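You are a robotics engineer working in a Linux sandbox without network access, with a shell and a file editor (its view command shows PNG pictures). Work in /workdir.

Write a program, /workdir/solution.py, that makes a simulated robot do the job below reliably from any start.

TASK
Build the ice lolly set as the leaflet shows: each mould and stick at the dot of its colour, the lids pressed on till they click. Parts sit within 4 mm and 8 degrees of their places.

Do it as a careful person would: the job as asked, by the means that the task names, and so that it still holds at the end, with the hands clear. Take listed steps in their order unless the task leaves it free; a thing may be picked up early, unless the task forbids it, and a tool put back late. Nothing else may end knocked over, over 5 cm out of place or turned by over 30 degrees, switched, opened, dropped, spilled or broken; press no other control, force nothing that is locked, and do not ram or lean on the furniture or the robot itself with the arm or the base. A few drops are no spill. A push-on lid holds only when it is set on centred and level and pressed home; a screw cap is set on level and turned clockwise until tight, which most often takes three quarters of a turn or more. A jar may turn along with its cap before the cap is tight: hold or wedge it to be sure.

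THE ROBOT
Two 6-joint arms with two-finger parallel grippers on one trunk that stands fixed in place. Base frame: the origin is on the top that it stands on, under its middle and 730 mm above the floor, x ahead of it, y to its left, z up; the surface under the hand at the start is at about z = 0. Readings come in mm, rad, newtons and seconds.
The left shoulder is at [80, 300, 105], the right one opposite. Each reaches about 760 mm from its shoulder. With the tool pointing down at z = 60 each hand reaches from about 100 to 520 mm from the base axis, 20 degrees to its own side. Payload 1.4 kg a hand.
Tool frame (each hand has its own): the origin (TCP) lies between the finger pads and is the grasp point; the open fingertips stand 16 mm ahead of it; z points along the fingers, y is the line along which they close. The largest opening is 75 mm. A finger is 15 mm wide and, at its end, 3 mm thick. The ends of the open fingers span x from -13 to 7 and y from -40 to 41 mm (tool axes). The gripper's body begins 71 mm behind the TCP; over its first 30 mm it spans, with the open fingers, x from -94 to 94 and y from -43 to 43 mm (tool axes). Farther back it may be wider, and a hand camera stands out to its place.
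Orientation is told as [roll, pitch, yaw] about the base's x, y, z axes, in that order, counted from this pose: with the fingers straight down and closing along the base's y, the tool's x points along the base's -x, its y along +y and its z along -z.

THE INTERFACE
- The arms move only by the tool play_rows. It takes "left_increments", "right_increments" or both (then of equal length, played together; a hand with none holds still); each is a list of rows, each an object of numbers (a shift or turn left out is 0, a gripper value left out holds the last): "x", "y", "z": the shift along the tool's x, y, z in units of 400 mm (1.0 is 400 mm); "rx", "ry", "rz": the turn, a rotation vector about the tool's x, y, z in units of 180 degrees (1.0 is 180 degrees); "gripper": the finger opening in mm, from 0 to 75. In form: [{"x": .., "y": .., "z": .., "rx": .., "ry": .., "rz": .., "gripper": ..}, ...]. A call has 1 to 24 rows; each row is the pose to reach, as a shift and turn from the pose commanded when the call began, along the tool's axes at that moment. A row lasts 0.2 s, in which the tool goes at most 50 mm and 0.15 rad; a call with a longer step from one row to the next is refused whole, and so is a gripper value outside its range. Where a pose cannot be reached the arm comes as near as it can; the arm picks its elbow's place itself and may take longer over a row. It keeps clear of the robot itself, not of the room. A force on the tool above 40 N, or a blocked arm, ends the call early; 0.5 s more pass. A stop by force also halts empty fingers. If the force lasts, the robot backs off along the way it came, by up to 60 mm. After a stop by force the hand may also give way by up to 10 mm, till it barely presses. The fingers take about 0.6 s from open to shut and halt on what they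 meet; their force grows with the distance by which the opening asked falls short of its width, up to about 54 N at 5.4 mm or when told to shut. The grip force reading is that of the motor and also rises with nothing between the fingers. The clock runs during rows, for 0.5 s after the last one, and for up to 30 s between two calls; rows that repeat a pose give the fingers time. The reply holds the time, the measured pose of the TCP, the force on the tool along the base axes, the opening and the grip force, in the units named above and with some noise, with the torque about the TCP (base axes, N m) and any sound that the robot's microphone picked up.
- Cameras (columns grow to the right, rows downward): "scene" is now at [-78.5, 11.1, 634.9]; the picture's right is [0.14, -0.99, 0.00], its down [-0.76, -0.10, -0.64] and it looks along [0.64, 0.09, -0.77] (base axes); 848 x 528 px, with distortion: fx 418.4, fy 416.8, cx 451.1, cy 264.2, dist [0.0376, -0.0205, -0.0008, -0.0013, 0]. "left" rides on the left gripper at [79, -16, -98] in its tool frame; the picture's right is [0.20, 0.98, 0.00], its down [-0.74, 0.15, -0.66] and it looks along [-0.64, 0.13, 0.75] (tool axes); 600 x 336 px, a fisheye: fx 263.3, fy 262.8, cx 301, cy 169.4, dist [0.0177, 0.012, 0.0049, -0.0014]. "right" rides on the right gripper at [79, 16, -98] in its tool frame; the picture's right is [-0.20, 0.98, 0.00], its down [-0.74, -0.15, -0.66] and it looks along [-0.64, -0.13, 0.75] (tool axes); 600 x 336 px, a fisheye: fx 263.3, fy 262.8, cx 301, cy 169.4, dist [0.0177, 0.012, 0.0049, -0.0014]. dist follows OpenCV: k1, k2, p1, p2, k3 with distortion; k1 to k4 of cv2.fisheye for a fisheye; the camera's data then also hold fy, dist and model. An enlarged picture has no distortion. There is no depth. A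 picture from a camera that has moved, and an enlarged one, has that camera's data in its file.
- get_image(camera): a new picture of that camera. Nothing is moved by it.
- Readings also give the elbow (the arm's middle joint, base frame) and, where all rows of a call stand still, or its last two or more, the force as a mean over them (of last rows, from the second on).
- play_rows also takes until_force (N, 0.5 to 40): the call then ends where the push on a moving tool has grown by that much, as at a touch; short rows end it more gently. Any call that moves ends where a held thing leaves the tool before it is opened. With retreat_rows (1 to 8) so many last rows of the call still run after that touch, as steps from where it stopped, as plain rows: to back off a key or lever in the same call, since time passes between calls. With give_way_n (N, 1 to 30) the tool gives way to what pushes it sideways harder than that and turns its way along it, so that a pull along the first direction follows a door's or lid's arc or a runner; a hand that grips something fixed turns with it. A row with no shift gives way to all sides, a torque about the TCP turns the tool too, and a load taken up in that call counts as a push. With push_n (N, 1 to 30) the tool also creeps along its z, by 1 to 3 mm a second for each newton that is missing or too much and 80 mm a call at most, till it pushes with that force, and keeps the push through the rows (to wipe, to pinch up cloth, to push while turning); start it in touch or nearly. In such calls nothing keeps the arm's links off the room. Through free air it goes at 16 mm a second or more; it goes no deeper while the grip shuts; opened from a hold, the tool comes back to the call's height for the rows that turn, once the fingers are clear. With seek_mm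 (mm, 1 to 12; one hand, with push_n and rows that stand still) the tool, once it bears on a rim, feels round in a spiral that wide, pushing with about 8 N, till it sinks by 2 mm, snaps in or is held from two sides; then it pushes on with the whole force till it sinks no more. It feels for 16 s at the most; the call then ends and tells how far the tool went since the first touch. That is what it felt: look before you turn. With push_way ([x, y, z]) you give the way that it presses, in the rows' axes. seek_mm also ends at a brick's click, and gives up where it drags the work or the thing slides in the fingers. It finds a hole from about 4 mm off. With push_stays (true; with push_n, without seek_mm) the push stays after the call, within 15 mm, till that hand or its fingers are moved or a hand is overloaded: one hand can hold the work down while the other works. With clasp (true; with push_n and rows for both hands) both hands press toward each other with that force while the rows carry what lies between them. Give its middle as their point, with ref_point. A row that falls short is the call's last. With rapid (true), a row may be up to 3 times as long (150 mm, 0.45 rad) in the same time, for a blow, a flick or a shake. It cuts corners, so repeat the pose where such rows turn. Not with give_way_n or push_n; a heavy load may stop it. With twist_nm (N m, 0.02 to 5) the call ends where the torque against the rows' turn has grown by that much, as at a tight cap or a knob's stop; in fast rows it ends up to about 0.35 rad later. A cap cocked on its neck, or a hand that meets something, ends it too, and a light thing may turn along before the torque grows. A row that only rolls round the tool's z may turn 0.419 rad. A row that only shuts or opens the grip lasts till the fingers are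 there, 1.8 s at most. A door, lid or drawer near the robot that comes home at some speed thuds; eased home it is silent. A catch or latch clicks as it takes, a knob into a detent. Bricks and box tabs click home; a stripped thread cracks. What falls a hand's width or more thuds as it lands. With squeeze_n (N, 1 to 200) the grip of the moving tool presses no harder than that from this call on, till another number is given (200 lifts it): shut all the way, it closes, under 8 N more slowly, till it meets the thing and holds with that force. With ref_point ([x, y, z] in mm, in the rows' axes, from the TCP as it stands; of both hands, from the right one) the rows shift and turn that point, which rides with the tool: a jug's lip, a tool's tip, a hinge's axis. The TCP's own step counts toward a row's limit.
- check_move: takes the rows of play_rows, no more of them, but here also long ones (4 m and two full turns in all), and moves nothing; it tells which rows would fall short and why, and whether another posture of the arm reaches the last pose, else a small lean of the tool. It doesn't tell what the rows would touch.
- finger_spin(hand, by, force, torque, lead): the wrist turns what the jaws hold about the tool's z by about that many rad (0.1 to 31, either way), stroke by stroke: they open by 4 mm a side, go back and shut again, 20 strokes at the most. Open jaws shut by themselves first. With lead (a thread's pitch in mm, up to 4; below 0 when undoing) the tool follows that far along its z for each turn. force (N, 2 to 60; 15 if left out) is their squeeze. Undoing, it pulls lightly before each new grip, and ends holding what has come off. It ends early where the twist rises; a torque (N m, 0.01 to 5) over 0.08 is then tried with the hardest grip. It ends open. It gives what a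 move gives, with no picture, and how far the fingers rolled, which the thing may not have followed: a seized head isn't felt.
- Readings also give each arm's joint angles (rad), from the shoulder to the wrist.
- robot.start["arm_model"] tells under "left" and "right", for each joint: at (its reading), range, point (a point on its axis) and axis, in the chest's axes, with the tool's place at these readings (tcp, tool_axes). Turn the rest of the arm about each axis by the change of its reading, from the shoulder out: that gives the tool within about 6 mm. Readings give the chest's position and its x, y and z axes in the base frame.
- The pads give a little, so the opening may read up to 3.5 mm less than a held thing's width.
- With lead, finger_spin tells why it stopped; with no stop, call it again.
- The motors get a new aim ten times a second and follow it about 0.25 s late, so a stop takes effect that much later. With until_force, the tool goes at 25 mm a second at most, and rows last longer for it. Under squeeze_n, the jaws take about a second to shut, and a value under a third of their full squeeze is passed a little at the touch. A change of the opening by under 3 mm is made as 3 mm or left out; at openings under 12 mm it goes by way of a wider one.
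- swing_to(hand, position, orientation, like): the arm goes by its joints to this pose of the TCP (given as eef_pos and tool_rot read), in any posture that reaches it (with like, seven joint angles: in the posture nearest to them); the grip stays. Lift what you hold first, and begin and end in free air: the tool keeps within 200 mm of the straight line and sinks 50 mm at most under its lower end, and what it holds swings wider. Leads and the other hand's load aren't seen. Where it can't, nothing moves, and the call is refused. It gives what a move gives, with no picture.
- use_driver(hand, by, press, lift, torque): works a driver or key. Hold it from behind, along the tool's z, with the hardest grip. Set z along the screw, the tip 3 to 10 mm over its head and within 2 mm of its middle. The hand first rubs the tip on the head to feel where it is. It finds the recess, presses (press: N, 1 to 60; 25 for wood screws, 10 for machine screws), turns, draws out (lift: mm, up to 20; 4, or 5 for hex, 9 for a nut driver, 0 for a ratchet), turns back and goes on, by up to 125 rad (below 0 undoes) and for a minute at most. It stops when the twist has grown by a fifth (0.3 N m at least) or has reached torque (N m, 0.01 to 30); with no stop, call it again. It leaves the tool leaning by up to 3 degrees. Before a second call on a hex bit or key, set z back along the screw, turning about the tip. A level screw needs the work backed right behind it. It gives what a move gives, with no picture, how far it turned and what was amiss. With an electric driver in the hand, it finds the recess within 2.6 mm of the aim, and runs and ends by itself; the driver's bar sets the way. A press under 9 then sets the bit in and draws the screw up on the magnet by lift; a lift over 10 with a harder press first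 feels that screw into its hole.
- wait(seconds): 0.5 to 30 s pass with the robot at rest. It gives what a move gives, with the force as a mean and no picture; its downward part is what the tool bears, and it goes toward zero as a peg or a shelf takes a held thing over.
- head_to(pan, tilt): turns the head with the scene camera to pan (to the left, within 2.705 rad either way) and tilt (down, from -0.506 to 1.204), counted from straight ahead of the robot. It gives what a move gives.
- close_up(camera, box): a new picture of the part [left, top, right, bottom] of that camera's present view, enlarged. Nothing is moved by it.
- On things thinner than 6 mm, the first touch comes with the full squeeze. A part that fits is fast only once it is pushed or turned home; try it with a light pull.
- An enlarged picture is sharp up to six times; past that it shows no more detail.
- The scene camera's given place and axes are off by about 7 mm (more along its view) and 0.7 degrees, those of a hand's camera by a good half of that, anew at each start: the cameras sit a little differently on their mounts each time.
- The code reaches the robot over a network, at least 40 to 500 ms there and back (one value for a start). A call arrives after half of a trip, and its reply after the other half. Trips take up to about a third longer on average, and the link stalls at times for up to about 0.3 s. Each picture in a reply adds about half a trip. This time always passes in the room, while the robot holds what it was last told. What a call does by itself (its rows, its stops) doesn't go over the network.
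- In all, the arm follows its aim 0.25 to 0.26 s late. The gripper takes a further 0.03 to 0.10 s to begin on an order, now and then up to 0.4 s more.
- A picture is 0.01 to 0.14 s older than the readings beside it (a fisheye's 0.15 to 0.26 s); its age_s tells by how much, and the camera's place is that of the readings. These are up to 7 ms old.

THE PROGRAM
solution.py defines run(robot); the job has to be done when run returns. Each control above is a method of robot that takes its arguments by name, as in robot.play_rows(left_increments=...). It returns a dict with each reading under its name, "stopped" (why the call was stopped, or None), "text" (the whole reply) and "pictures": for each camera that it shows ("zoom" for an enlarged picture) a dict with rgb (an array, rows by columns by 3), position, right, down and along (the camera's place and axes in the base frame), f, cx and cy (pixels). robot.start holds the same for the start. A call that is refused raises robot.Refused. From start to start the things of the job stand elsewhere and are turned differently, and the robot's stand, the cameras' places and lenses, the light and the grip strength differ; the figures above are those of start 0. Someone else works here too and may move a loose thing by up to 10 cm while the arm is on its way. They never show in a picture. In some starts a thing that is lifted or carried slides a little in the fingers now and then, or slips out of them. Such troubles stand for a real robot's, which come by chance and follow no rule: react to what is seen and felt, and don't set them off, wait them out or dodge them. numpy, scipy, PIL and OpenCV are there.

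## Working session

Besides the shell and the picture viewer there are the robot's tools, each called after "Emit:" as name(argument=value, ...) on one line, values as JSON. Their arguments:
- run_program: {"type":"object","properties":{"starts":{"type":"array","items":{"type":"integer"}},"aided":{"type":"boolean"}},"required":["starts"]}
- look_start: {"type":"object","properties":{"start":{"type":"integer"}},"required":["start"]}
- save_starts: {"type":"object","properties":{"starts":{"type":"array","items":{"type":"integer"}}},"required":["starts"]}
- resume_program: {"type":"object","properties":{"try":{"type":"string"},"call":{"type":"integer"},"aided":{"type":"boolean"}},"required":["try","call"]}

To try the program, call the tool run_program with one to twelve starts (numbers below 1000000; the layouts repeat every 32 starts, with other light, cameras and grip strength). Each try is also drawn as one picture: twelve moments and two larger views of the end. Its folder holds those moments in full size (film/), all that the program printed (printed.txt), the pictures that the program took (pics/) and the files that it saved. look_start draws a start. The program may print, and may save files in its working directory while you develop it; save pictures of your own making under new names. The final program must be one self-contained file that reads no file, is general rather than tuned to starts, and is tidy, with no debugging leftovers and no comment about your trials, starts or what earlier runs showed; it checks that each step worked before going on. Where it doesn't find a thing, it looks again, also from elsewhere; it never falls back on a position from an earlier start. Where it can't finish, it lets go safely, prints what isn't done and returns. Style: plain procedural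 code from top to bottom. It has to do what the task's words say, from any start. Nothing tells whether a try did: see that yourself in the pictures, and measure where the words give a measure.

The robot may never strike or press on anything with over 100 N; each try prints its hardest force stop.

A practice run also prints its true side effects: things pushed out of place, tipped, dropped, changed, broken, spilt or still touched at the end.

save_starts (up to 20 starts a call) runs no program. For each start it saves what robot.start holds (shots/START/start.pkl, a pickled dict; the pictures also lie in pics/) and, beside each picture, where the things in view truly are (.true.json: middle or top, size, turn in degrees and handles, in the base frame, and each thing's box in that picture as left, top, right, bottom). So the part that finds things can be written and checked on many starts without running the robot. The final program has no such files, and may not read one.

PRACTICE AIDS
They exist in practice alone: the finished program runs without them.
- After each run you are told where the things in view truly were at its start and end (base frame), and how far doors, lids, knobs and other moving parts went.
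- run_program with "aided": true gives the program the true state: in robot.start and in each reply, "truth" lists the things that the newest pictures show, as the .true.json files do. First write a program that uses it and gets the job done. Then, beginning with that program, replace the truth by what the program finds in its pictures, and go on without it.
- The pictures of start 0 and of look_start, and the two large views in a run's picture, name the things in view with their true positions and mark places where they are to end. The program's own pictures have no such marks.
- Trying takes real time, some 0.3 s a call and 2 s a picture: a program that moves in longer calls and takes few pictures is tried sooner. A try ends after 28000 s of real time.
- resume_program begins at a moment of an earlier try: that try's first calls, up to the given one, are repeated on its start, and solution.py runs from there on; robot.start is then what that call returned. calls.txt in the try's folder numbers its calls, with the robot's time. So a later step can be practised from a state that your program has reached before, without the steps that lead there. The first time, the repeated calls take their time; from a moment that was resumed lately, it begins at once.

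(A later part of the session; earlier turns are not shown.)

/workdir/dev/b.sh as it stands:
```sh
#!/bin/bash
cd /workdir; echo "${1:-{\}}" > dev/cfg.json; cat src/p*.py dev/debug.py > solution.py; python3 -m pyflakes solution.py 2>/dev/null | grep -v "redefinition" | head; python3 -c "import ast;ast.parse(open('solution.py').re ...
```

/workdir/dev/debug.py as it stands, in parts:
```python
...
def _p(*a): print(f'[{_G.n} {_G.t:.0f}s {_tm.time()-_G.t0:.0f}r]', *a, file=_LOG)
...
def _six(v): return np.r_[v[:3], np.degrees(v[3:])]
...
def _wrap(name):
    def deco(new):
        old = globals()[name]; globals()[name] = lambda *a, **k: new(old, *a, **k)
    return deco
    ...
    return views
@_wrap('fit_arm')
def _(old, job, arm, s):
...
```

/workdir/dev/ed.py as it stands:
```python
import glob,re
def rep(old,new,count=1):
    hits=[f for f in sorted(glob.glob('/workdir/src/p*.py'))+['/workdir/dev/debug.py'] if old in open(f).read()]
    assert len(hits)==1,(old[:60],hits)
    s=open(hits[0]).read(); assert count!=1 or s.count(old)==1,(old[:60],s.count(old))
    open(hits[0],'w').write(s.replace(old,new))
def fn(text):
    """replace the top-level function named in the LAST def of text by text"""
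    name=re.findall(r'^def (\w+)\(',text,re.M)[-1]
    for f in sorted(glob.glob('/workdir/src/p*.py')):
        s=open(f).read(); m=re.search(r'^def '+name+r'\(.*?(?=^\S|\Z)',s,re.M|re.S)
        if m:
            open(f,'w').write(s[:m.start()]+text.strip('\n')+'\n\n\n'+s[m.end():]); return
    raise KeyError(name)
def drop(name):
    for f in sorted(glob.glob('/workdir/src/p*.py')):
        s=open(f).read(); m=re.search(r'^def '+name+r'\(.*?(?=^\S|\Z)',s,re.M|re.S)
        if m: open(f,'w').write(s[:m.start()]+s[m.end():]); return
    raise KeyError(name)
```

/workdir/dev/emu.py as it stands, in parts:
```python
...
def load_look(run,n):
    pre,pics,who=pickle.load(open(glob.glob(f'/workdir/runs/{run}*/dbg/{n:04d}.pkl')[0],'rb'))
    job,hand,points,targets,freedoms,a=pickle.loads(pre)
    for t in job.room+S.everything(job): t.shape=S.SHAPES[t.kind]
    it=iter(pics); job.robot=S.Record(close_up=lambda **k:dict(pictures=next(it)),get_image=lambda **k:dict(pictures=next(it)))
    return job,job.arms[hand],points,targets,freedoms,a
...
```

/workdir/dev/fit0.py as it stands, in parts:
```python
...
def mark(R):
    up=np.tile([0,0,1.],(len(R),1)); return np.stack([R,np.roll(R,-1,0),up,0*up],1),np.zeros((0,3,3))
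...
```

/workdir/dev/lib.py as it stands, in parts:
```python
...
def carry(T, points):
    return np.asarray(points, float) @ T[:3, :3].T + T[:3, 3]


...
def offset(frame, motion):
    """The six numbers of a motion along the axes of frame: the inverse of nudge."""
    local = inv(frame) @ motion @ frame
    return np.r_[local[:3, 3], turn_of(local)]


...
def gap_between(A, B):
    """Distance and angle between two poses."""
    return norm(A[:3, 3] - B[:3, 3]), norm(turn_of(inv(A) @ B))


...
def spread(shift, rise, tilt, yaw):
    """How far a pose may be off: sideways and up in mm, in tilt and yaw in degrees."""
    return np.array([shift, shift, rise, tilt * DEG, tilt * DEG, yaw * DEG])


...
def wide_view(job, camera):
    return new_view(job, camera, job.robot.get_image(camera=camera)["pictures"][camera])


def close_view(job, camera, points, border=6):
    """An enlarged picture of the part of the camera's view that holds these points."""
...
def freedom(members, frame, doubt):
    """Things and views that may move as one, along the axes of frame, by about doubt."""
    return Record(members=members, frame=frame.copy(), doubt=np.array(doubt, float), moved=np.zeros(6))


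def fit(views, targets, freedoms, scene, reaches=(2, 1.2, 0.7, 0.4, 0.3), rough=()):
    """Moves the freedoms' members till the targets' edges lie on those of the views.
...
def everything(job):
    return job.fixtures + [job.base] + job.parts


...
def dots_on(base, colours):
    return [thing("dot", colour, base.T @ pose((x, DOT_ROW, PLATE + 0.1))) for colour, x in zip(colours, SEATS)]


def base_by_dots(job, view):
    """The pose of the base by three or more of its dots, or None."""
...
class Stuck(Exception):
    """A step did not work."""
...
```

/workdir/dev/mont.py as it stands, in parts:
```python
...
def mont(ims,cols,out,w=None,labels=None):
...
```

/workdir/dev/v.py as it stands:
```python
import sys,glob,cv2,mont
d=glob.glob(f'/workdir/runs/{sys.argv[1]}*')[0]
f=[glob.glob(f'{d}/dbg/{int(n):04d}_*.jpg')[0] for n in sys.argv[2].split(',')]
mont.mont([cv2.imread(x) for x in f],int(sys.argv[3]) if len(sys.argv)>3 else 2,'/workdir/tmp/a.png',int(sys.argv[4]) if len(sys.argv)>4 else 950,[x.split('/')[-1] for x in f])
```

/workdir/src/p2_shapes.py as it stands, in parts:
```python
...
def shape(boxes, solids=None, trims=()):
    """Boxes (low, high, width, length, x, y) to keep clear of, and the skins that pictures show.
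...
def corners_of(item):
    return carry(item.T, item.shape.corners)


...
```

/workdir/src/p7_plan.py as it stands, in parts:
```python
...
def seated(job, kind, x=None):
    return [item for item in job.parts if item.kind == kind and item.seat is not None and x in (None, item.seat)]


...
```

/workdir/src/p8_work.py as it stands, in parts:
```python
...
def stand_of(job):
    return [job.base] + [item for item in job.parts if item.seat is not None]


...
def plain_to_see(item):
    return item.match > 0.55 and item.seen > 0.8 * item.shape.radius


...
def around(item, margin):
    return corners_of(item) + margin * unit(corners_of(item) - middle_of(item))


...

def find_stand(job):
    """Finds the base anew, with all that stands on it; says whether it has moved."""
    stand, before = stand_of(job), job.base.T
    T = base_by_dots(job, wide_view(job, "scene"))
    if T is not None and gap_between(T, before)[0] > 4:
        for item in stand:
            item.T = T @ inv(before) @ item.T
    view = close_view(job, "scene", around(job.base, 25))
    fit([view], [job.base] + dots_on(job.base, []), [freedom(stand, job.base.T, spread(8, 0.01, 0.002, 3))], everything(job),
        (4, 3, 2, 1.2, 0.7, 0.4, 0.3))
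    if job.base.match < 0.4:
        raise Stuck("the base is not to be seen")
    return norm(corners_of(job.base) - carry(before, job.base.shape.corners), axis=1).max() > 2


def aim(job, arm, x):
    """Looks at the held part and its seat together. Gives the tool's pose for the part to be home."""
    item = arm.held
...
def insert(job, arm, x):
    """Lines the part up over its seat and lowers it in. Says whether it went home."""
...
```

```bash
cd /workdir; grep -v "settle\|route\|fingers [0-9]" runs/021_start0/log.txt | cut -c1-230; ls runs/021_start0 runs/021_start0/pics | head -80
```

```text
[396 0s 128r] PLAN green mould [382.1 516.2  37.7] yaw 45.6 tilt 0.8 m 1.00/203 x None left cost 8.4 skew False tilt 30 ['22.0 [ 0.  -3.3 55.7] [ 0.   0.5 -0.9]'] 
[401 541s 135r]   look pick hand [ 4.2 -1.3 -1.3 -0.  -0.1 -0.1] | [-1.7  0.6  0.2  0.1  1.1  0.5] | mould 0.97/108
[409 550s 141r]   look see_held hand [ 1.   0.8  0.7 -0.1 -0.1  0. ] | [-1.  -0.4  0.6  0.3 -0.1  0.3] | mould 0.98/92
[413 565s 159r]   look see_held hand [ 1.  -1.2  0.7 -0.   0.2 -0.3] | [ 0.   0.  -0.  -0.1  0.1 -0. ] | mould 1.00/94
[423 576s 167r]   look put_down hand [ 2.9 -0.7  2.6 -0.1  0.1 -0. ] | [ 0.9  1.  -2.6  0.8  0.3  2.4] | mould 0.64/157
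[423 576s 167r] PLAN green mould [212.3  -1.3  33.9] yaw -66.9 tilt 0.4 m 0.64/157 x -100 left cost 2.1 skew False tilt 20 ['40.0 [-5.3  0.  76.7] [ 0.3  0.  -0.9]'] 
[427 584s 172r]   look pick hand [ 0.9  1.3 -3.1  0.3  0.2  0. ] | [ 1.7  2.   1.7 -0.5 -0.3 -2.1] | mould 0.92/312
[438 595s 181r]   look see_held hand [ 1.2  1.6 -0.2  0.1 -0.  -0.1] | [-1.7 -0.4 -0.5 -0.5 -0.1 -0.4] | mould 0.99/228
[441 599s 186r] FAILED green mould [309.4 147.4 126.5] yaw -80.7 tilt 0.5 m 0.99/228 off [ 2.  -2.2 77. ]
[441 599s 186r] STUCK <run_path>.Stuck: the base is not to be seen
[444 608s 197r]   look see_held hand [-0.2  0.6 -1.   0.2 -0.  -0.1] | [0.7 0.2 0.5 0.7 2.4 1. ] | mould 0.97/265
[451 616s 203r]   look put_down hand [-0.6  0.5 -0.3 -0.2 -0.  -0.2] | [-0.3  0.6 -0.4  0.1 -0.3  0.7] | mould 0.92/321
[452 621s 205r] PLAN green mould [198.9  41.5  37.7] yaw -28.9 tilt 0.5 m 0.92/321 x -100 left cost 2.3 skew False tilt 20 ['40.0 [-5.3  0.  76.7] [ 0.3  0.  -0.9]'] 
[456 626s 209r]   look pick hand [-0.6  1.1 -1.  -0.1 -0.  -0.1] | [-0.  -0.   0.1 -0.1  0.   0. ] | mould 0.95/335
[464 636s 215r]   look see_held hand [ 0.1  0.6 -0.4  0.4  0.1  0.1] | [-1.5 -0.2 -0.2  1.3  0.2  0.5] | mould 0.97/277
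[467 640s 219r] FAILED green mould [312.5 149.9 126.7] yaw -80.5 tilt 0.8 m 0.97/277 off [-0.1  1.3 77.2]
[467 640s 219r] STUCK <run_path>.Stuck: the base is not to be seen
[470 649s 230r]   look see_held hand [ 0.7  2.2 -1.   0.2 -0.  -0.1] | [-0.  -0.2  0.1 -0.4  0.1 -0.3] | mould 0.97/224
[480 659s 237r]   look put_down hand [ 0.2  0.7 -1.  -0.2  0.  -0.2] | [ 0.7 -0.8  3.  -0.1 -0.1  0.2] | mould 0.92/286
[481 665s 239r] PLAN green mould [182.  -58.   37.3] yaw -78.5 tilt 0.3 m 0.92/286 x -100 left cost 2.3 skew False tilt 20 ['40.0 [-5.3  0.  76.7] [ 0.3  0.  -0.9]'] 
[485 671s 243r]   look pick hand [ 0.4  2.2 -1.2  0.1  0.1 -0.3] | [-0.1 -0.1  0.3 -0.1  0.1 -0.2] | mould 0.94/297
[494 681s 249r]   look see_held hand [ 0.4  0.6 -0.2  0.  -0.   0.1] | [-1.3 -0.3 -0.   0.1  0.2  0.1] | mould 0.93/250
[497 686s 254r] FAILED green mould [314.5 146.3 126.4] yaw -80.8 tilt 0.7 m 0.93/250 off [ 3.8  2.7 76.8]
[497 686s 254r] STUCK <run_path>.Stuck: the base is not to be seen
[500 696s 265r]   look see_held hand [ 2.5  2.2 -1.2  0.3 -0.1 -0.1] | [ 0.6 -0.1  1.1 -0.5 -1.  -0.4] | mould 0.91/235
[509 705s 271r]   look put_down hand [ 0.3 -0.2 -0.8  0.1  0.  -0.1] | [ 0.6  0.7  1.6 -0.4  0.4 -0.5] | mould 0.91/281
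[510 711s 273r] END NoneType: None

runs/021_start0:
calls.txt
dbg
film
film.png
job_396.pkl
job_423.pkl
job_452.pkl
job_481.pkl
job_510.pkl
log.txt
pics
printed.txt
solution.py

runs/021_start0/pics:
443_zoom.json
443_zoom.png
448_zoom.json
448_zoom.png
449_zoom.json
449_zoom.png
456_zoom.json
456_zoom.png
457_zoom.json
457_zoom.png
461_zoom.json
461_zoom.png
462_zoom.json
462_zoom.png
471_zoom.json
471_zoom.png
472_zoom.json
472_zoom.png
475_zoom.json
475_zoom.png
476_zoom.json
476_zoom.png
487_zoom.json
487_zoom.png
488_zoom.json
488_zoom.png
490_scene.json
490_scene.png
491_zoom.json
491_zoom.png
493_zoom.json
493_zoom.png
494_zoom.json
494_zoom.png
500_zoom.json
500_zoom.png
501_zoom.json
501_zoom.png
505_zoom.json
505_zoom.png
506_zoom.json
506_zoom.png
514_zoom.json
514_zoom.png
515_zoom.json
515_zoom.png
517_scene.json
517_scene.png
518_zoom.json
518_zoom.png
520_zoom.json
520_zoom.png
521_zoom.json
521_zoom.png
530_zoom.json
530_zoom.png
531_zoom.json
531_zoom.png
535_zoom.json
535_zoom.png
536_zoom.json
536_zoom.png
545_zoom.json
545_zoom.png
```

```bash
cd /workdir/dev; python3 -c "
import cv2,mont
mont.mont([cv2.imread('/workdir/runs/021_start0/pics/'+f) for f in ('490_scene.png','491_zoom.png')],2,'/workdir/tmp/a.png',848,['a','b'])"; cat mont.py
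```

```text
import sys,cv2,numpy as np,pickle
def mont(ims,cols,out,w=None,labels=None):
    w=w or max(i.shape[1] for i in ims)
    ims=[cv2.resize(i,(w,int(i.shape[0]*w/i.shape[1])),interpolation=cv2.INTER_AREA if w<i.shape[1] else cv2.INTER_CUBIC) for i in ims]
    if labels:
        for i,l in zip(ims,labels): cv2.putText(i,str(l),(5,18),0,0.55,(0,255,255),2)
    rows=[]
    for k in range(0,len(ims),cols):
        r=ims[k:k+cols]; h=max(i.shape[0] for i in r)
        row=np.zeros((h,w*cols,3),np.uint8)
        for j,i in enumerate(r): row[:i.shape[0],j*w:(j+1)*w]=i
        rows.append(row)
    cv2.imwrite(out,np.vstack(rows))
def bright(rgb):
    a=rgb.astype(float); g=np.percentile(a.max(2),99)
    return (255*np.clip(a/g,0,1)**0.75).astype(np.uint8)[...,::-1].copy()
if __name__=='__main__':
    L=pickle.load(open(sys.argv[1]+'/log.pkl','rb')); idx=[int(i) for i in sys.argv[2].split(',')] if sys.argv[2]!='all' else range(len(L))
    mont([bright(L[i]['pic']['rgb']) for i in idx],int(sys.argv[3]),'/workdir/tmp/a.png',int(sys.argv[4]) if len(sys.argv)>4 else None,[f"{i} {L[i]['tag']}" for i in idx])
```

View /workdir/tmp/a.png

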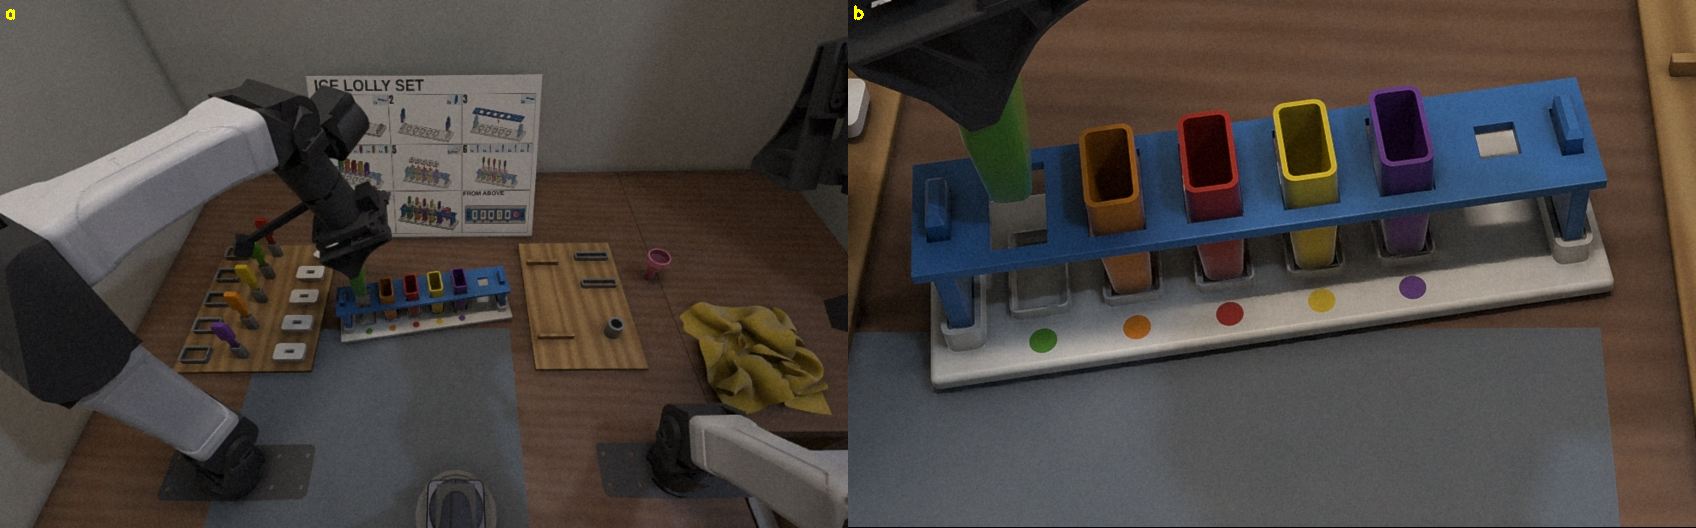

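```bash
cd /workdir/dev; cat > /tmp/e.py <<'EOF'
from ed import *
fn('''
def find_stand(job):
    """Finds the base anew, with all that stands on it; says whether it has moved."""
    stand, before = stand_of(job), job.base.T
    T = base_by_dots(job, wide_view(job, "scene"))
    if T is not None and gap_between(T, before)[0] > 4:
        for item in stand:
            item.T = T @ inv(before) @ item.T
    view = close_view(job, "scene", around(job.base, 25))
    dots = dots_on(job.base, job.dots)
    marks = dots + [job.base] + seated(job, "deck")
    fit([view], marks, [freedom(stand + dots, job.base.T, spread(8, 0.01, 0.002, 3))], everything(job),
        (4, 3, 2, 1.2, 0.7, 0.4, 0.3))
    if sum(plain_to_see(mark) * (1 if mark.kind == "dot" else 3) for mark in marks) < 3:
        raise Stuck("the stand is not to be seen")
    return norm(corners_of(job.base) - carry(before, job.base.shape.corners), axis=1).max() > 2
''')
rep("@_wrap('fit_arm')","""@_wrap('find_stand')
def _(old, job):
    T = job.base.T; r = old(job); _p('  stand', _six(offset(T, job.base.T @ inv(T))), f'{job.base.match:.2f}'); return r
@_wrap('fit_arm')""")
EOF
python3 - <<'EOF'
import sys; sys.path.insert(0,'/workdir/dev'); exec(open('/tmp/e.py').read())
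EOF
./b.sh '{"keep":1,"resume":"/workdir/runs/021_start0/job_423.pkl","seats":3,"text":0}'
```

```text
{"keep":1,"resume":"/workdir/runs/021_start0/job_423.pkl","seats":3,"text":0}
```

Emit:
resume_program(try="021_start0", call=423)

```text
start 0: the program ran to its end; ended at 738 s after 118 calls; force stops 0; side effects: none; picture: runs/022_start0/film.png
truly, at the start (base frame, mm): lolly stand base middle [322.0, 51.0, 13.0], turned -81.0 degrees; end frame middle [370.0, -266.0, 43.0], turned 0.0 degrees; end frame middle [435.0, -266.0, 43.0], turned 0.0 degrees; mould deck middle [340.0, -170.0, 24.0], turned 0.0 degrees; lolly mould middle [379.0, 516.0, 38.0], turned 46.0 degrees; lolly stick middle [393.0, 344.0, 58.0], turned 0.0 degrees; lolly mould middle [540.0, 356.0, 11.0], turned 164.0 degrees; lolly stick middle [287.0, 344.0, 58.0], turned 0.0 degrees; lolly mould middle [295.0, 473.0, 38.0], turned -112.0 degrees; lolly stick middle [449.0, 344.0, 58.0], turned 0.0 degrees; lolly mould middle [394.0, 418.0, 47.0], turned 0.0 degrees; lolly stick middle [341.0, 344.0, 58.0], turned 0.0 degrees; lolly mould middle [208.0, 483.0, 38.0], turned -105.0 degrees; lolly stick middle [233.0, 344.0, 58.0], turned 0.0 degrees; lolly filler middle [392.0, -364.0, 32.0], turned -83.0 degrees; drip lid middle [286.0, 266.0, 17.0], turned 0.0 degrees
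truly, at the end (base frame, mm): lolly stand base middle [322.0, 51.0, 13.0], turned -81.0 degrees; end frame middle [343.0, -79.0, 46.0], turned 99.0 degrees; end frame middle [301.0, 181.0, 46.0], turned 99.0 degrees; mould deck middle [322.0, 51.0, 65.0], turned -81.0 degrees; lolly mould middle [306.0, 151.0, 50.0], turned -81.0 degrees; lolly stick middle [393.0, 344.0, 58.0], turned 0.0 degrees; lolly mould middle [313.0, 111.0, 50.0], turned 99.0 degrees; lolly stick middle [286.0, 344.0, 58.0], turned 0.0 degrees; lolly mould middle [319.0, 72.0, 50.0], turned 99.0 degrees; lolly stick middle [448.0, 344.0, 58.0], turned 0.0 degrees; lolly mould middle [325.0, 32.0, 50.0], turned -81.0 degrees; lolly stick middle [340.0, 344.0, 58.0], turned 0.0 degrees; lolly mould middle [332.0, -9.0, 50.0], turned 99.0 degrees; lolly stick middle [232.0, 344.0, 58.0], turned 0.0 degrees; lolly filler middle [392.0, -364.0, 32.0], turned -83.0 degrees; drip lid middle [286.0, 266.0, 17.0], turned 0.0 degrees
Trying again: the white lid lies badly in the fingers
Trying again: the seat of the white lid is not as it was
seated 8 calls 541 real 161
```

```bash
cd /workdir; grep -v "settle\|route" runs/022_start0/log.txt | cut -c1-260
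```

```text
[423 0s 28r] PLAN green mould [212.3  -1.3  33.9] yaw -66.9 tilt 0.4 m 0.64/157 x -100 left cost 2.1 skew False tilt 20 ['40.0 [-5.3  0.  76.7] [ 0.3  0.  -0.9]'] 
[427 584s 33r]   look pick hand [ 0.9  1.5 -3.1  0.2  0.2  0.1] | [ 1.7  2.   1.6 -0.5 -0.3 -2.1] | mould 0.95/306
[435 593s 37r]     fingers 0 45 -> 39.3 40.9
[438 596s 41r]   look see_held hand [ 1.6  1.2  0.3 -0.1  0.  -0. ] | [-1.  -0.5 -0.3 -1.1  0.3 -0.2] | mould 0.99/224
[441 600s 45r]   stand [-1.1  0.   0.   0.  -0.   0.1] 0.42
[443 600s 47r]   look aim hand [ 1.7  0.5 -1.  -0.2  0.2 -0. ] | [ 0.6  0.1 -0.7  0.5 -0.1  0.3] [ 0.7 -0.2  0.   0.  -0.  -0. ] [-0.3  1.1  0.1 -0.2 -0.1 -0.1] | mould 0.84/280 base 0.57/386 deck 0.99/960
[447 604s 52r]   look aim hand [ 1.9  1.  -0.1 -0.1  0.   0. ] | [-0.2  0.1  0.3  0.1  0.   0.1] [ 0.3 -0.2  0.   0.  -0.  -0. ] [ 0.  0.  0. -0. -0. -0.] | mould 0.78/259 base 0.48/402 deck 0.98/892
[462 621s 63r]     fingers 49.0 -> 49.2 0.2
[465 622s 66r]   look place hand [ 0.4  0.4 -0.4 -0.4 -0.1 -0.1] | [ 0.6  0.1 -0.2 -0.5  0.4 -0.4] | mould 0.76/179 deck 0.98/782
[465 622s 66r] PLACED green mould [308.7 149.5  49.5] yaw -81.1 tilt 0.8 m 0.76/179 off [-0.3 -0.5  0. ]
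[465 622s 67r] PLAN white lid [453.3 247.   16.5] yaw 62.9 tilt 0.1 m 1.00/139 x 60 left cost 2.7 skew False tilt 20 ['48 [-5.3  0.  19.2] [ 0.3  0.  -0.9]'] 
[470 632s 73r]   look pick hand [ 1.  -3.  -1.  -0.  -0.1  0.1] | [-0.2 -0.1  0.   0.2 -0.  -0. ] | lid 1.00/272
[476 640s 76r]     fingers 0 45 -> 46.9 42.1
[479 642s 79r]   look see_held hand [-0.2 -0.2  0.5  0.  -0.1 -0. ] | [ 0.4 -0.5  0.3  0.3 -0.   0. ] | lid 0.45/142
[479 642s 79r] FAILED white lid [452.6 248.1  45.2] yaw 63.0 tilt 20.7 m 0.95/155 off [-234.7  157.3  -43.4]
[479 642s 79r] STUCK <run_path>.Stuck: the white lid lies badly in the fingers
[483 654s 90r]   look see_held hand [ 1.1  0.5 -0.1 -0.1  0.2 -0.3] | [ 0.3  0.  -0.   0.1 -1.8  0.1] | lid 0.80/107
[489 662s 95r]     fingers 57 -> 57.0 0.1
[492 664s 97r]   look put_down hand [ 1.7  0.  -0.4 -0.1 -0.  -0.1] | [ 1.1  5.2  2.2  0.1  0.2 -0.5] | lid 0.94/178
[493 670s 100r] PLAN white lid [182.1 116.8   9.2] yaw -93.8 tilt 0.3 m 0.94/178 x 60 left cost 2.6 skew False tilt 20 ['48 [-5.3  0.  19.2] [ 0.3  0.  -0.9]'] 
[497 676s 104r]   look pick hand [ 1.   0.4 -0.6 -0.1  0.2 -0.2] | [ 0.   0.1  0.  -0.2 -0.1 -0. ] | lid 1.00/177
[503 684s 107r]     fingers 0 45 -> 47.1 40.9
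[506 686s 110r]   look see_held hand [ 1.6  1.2 -0.3 -0.1 -0.   0. ] | [-1.6 -0.4  0.1 -0.3 -0.2 -0. ] | lid 0.15/99
[509 690s 114r]   stand [ 0.1  0.8  0.  -0.   0.  -0.2] 0.31
[511 690s 116r]   look aim hand [ 0.7  0.1 -1.2 -0.4  0.1 -0.2] | [-0.9 -0.1  1.4  0.1 -0.3  0.1] [-0.   0.1 -0.  -0.   0.   0. ] [-0.8  0.4  0.   0.3 -0.  -0.5] | lid 0.71/133 base 0.26/235 mould 0.94/163 deck 1.00/628
[515 694s 120r]   look aim hand [ 0.3 -0.1 -1.1 -0.1 -0.  -0.2] | [-0.2 -0.   0.4  0.1 -0.1  0.2] [ 0.1 -0.  -0.   0.   0.  -0. ] [ 0.1 -0.1 -0.  -0.3 -0.  -0.3] | lid 0.65/134 base 0.25/235 mould 0.96/89 deck 1.00/615
[527 710s 131r]     press 18 moved [-2.7  5.1 -4.2] clicks 0
[529 718s 138r]     press 30 moved [-0.   2.9 -5.1] clicks 0
[531 726s 149r]     press 38 moved [ 2.2  0.4 -0.9] clicks 0
[533 726s 151r]   look aim hand [ 0.7  0.9 -1.3 -0.1 -0.  -0. ] | [-0.4 -0.3  0.3  0.1 -0.5  0.2] [-0.1  1.2  0.  -0.  -0.   0. ] [-0.2  0.   0.   0.3  0.3  0.2] | lid 0.19/55 base 0.04/235 mould 0.26/123 deck 0.67/579
[535 726s 154r]   look see_held hand [ 1.8  0.3  1.1 -0.  -0.   0. ] | [ 1.6 -0.7 -1.3  1.2 -9.2  1.6] | lid 0.45/100
[535 726s 154r] FAILED white lid [336.8   0.8  89.3] yaw -81.7 tilt 14.2 m 0.78/111 off [-9.1  1.6  0.8]
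[535 726s 154r] STUCK <run_path>.Stuck: the seat of the white lid is not as it was
[537 731s 157r]     fingers 57 -> 57.3 0.0
[540 733s 160r]   look put_down hand [ 0.8 -0.1 -1.1  0.  -0.  -0.3] | [-1.3  1.8  1.6 -3.8 -2.5 -0.8] | lid 0.34/203
[541 738s 161r] END NoneType: None
```

```bash
cd /workdir/dev; python3 v.py 022 470,479,506,511,515,533,535,540 2 950; sed -n '/^\[515/,/^\[533/p' ../runs/022_start0/log.txt | cut -c1-220
```

```text
[515 694s 120r]   look aim hand [ 0.3 -0.1 -1.1 -0.1 -0.  -0.2] | [-0.2 -0.   0.4  0.1 -0.1  0.2] [ 0.1 -0.  -0.   0.   0.  -0. ] [ 0.1 -0.1 -0.  -0.3 -0.  -0.3] | lid 0.65/134 base 0.25/235 mould 0.96/89 deck 1.00/615
[520 700s 123r]     settle (0.45, 5) x 5 z 118.8 left [0.3 0.  1.3] 0.2deg F [-1.3  1.3 -1. ]
[522 702s 125r]     settle (0.6, 2) x 2 z 114.8 left [-2.   0.6 -2.2] 0.4deg F [ 2.6 -0.7  2.5]
[525 705s 126r]     settle (1.2, 3) x 3 z 107.3 left [-1.2 -0.  -0.3] 0.3deg F [0.3 0.6 0.5]
[527 710s 131r]     press 18 moved [-2.7  5.1 -4.2] clicks 0
[529 718s 138r]     press 30 moved [-0.   2.9 -5.1] clicks 0
[531 726s 149r]     press 38 moved [ 2.2  0.4 -0.9] clicks 0
[533 726s 151r]   look aim hand [ 0.7  0.9 -1.3 -0.1 -0.  -0. ] | [-0.4 -0.3  0.3  0.1 -0.5  0.2] [-0.1  1.2  0.  -0.  -0.   0. ] [-0.2  0.   0.   0.3  0.3  0.2] | lid 0.19/55 base 0.04/235 mould 0.26/123 deck 0.67/579
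```

View /workdir/tmp/a.png

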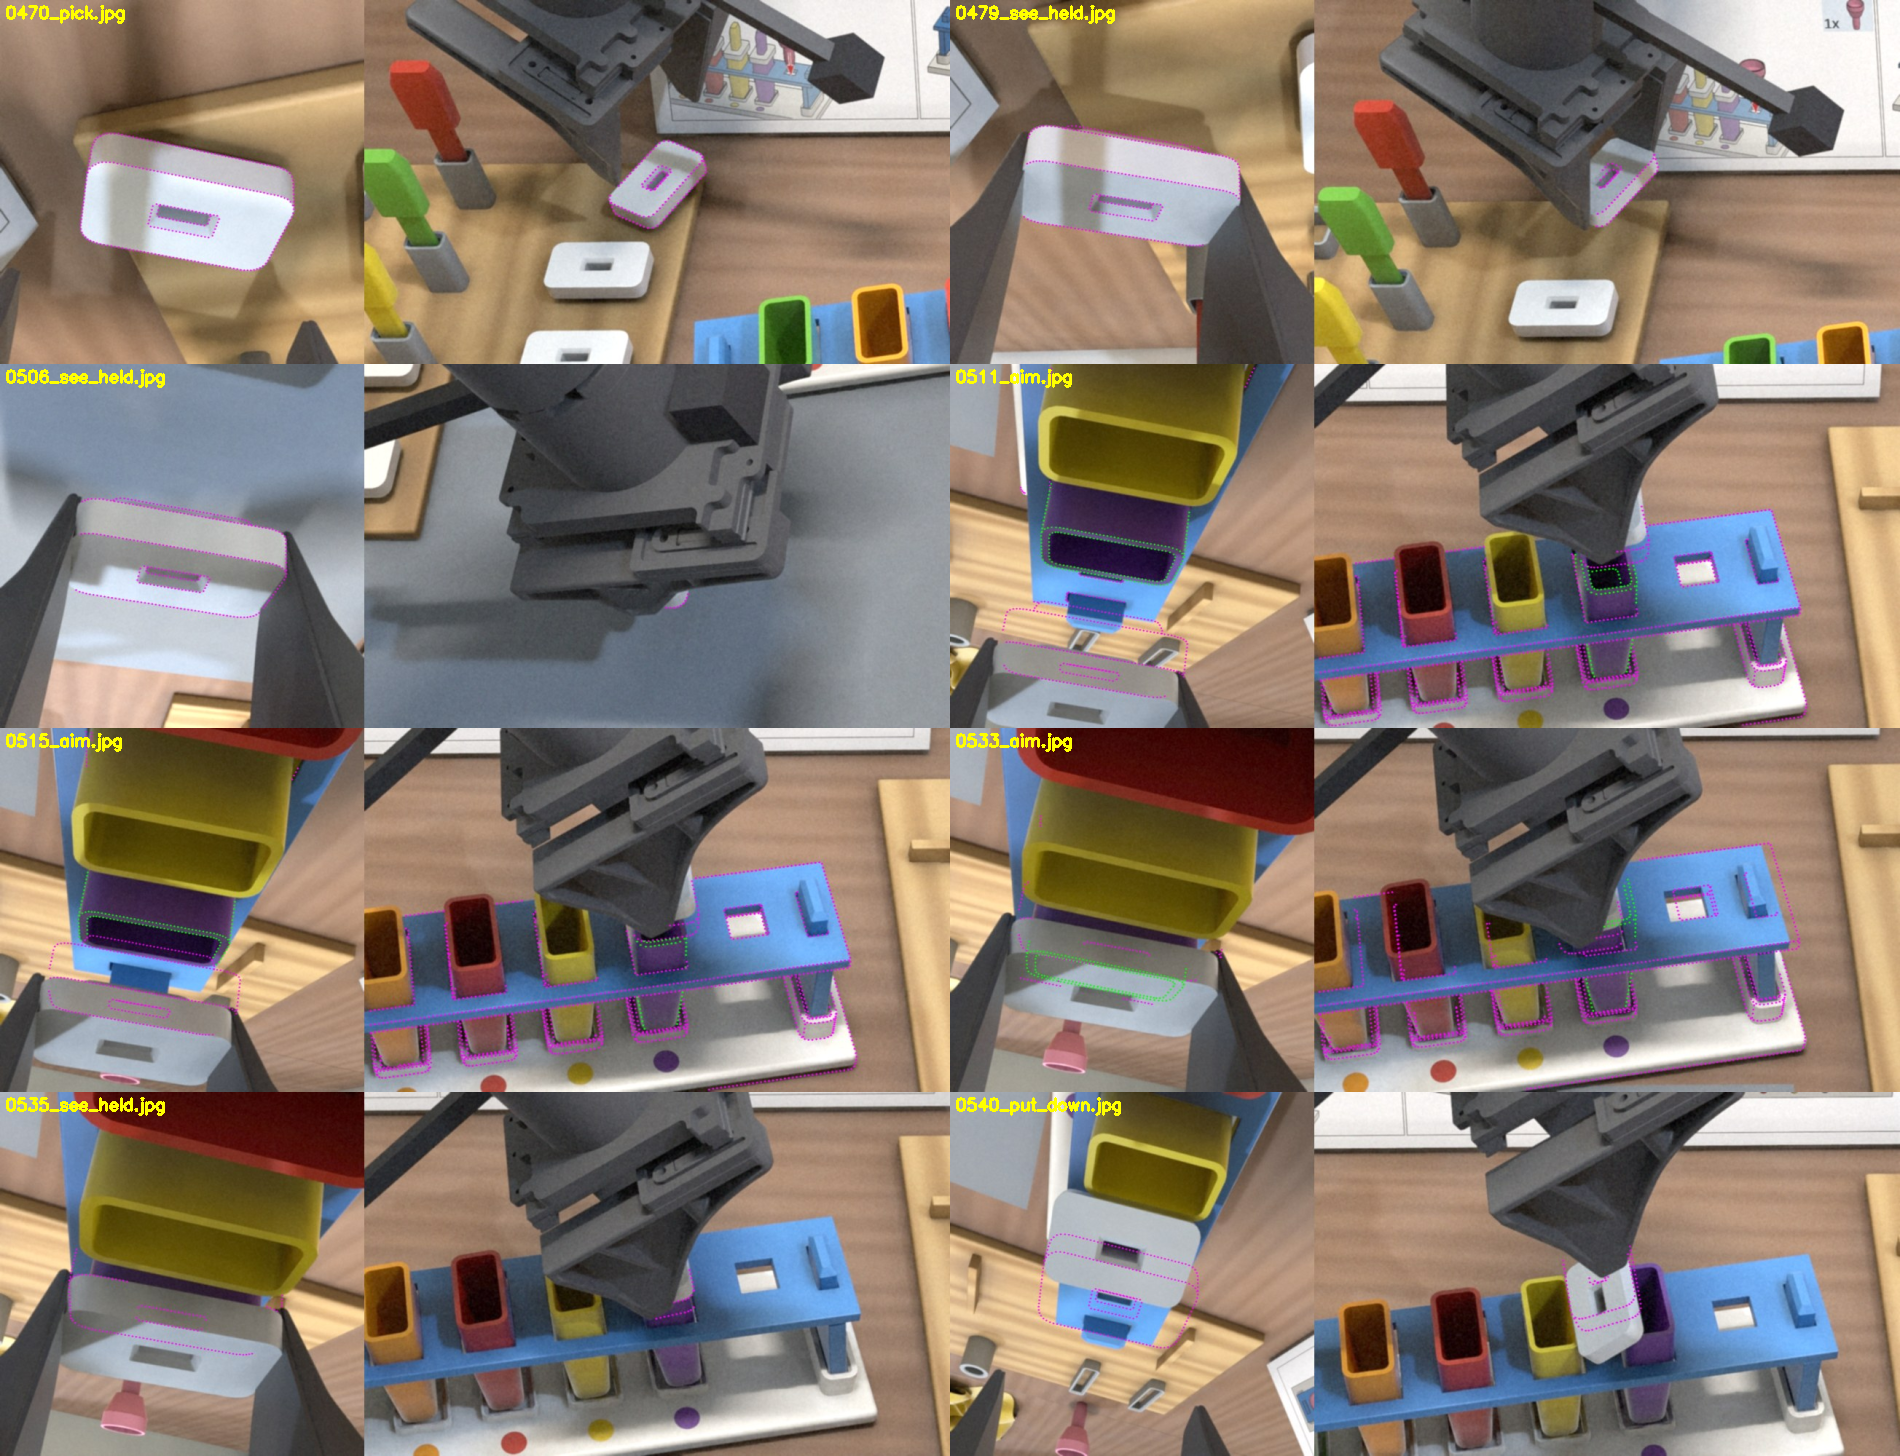

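```bash
cd /workdir/dev; cat > t14.py <<'EOF'
from emu import *
for n in (479,506,511):
    job,arm,points,targets,freedoms,a=load_look('022',n)
    views=[S.close_view(job,c,points) for c in (arm.hand,'scene')]
    im=views[0].image; hsv=cv2.cvtColor(im,cv2.COLOR_RGB2HSV)
    o=np.hstack([np.uint8(255*np.clip(im[...,::-1],0,1)),cv2.cvtColor(np.uint8(255*np.clip(hsv[...,1]/0.5,0,1)),cv2.COLOR_GRAY2BGR)])
    cv2.imwrite(f'/workdir/tmp/s{n}.png',o); print(im.shape)
mont.mont([cv2.imread(f'/workdir/tmp/s{n}.png') for n in (479,506,511)],2,'/workdir/tmp/a.png',900)
EOF
python3 t14.py; grep -h -A8 '"drip lid"' /workdir/shots/0/pics/*scene*.true.json | head -30 | tr -d ' \n' | cut -c1-600
```

```text
(600, 600, 3)
(600, 600, 3)
(600, 600, 3)
{"time_s":0.0,"things":[{"name":"lollystandbase","centre":[322.0,51.0,13.0],"size":[296.0,90.0,26.0],"yaw":-81.0,"tilt":0,"foot_top_z":[0.0,26.0],"box":[376,297,550,346]},{"name":"endframe","centre":[370.0,-266.0,43.0],"size":[8.0,56.0,68.0],"yaw":0.0,"tilt":0,"foot_top_z":[9.0,77.0],"box":[628,292,672,318]},{"name":"endframe","centre":[435.0,-266.0,43.0],"size":[8.0,56.0,68.0],"yaw":0.0,"tilt":0,"foot_top_z":[9.0,77.0],"box":[623,263,664,289]},{"name":"moulddeck","centre":[340.0,-170.0,24.0],"size":[286.0,56.0,6.0],"yaw":0.0,"tilt":0,"foot_top_z":[21.0,27.0],"box":[570,257,619,403]},{"name":"
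```

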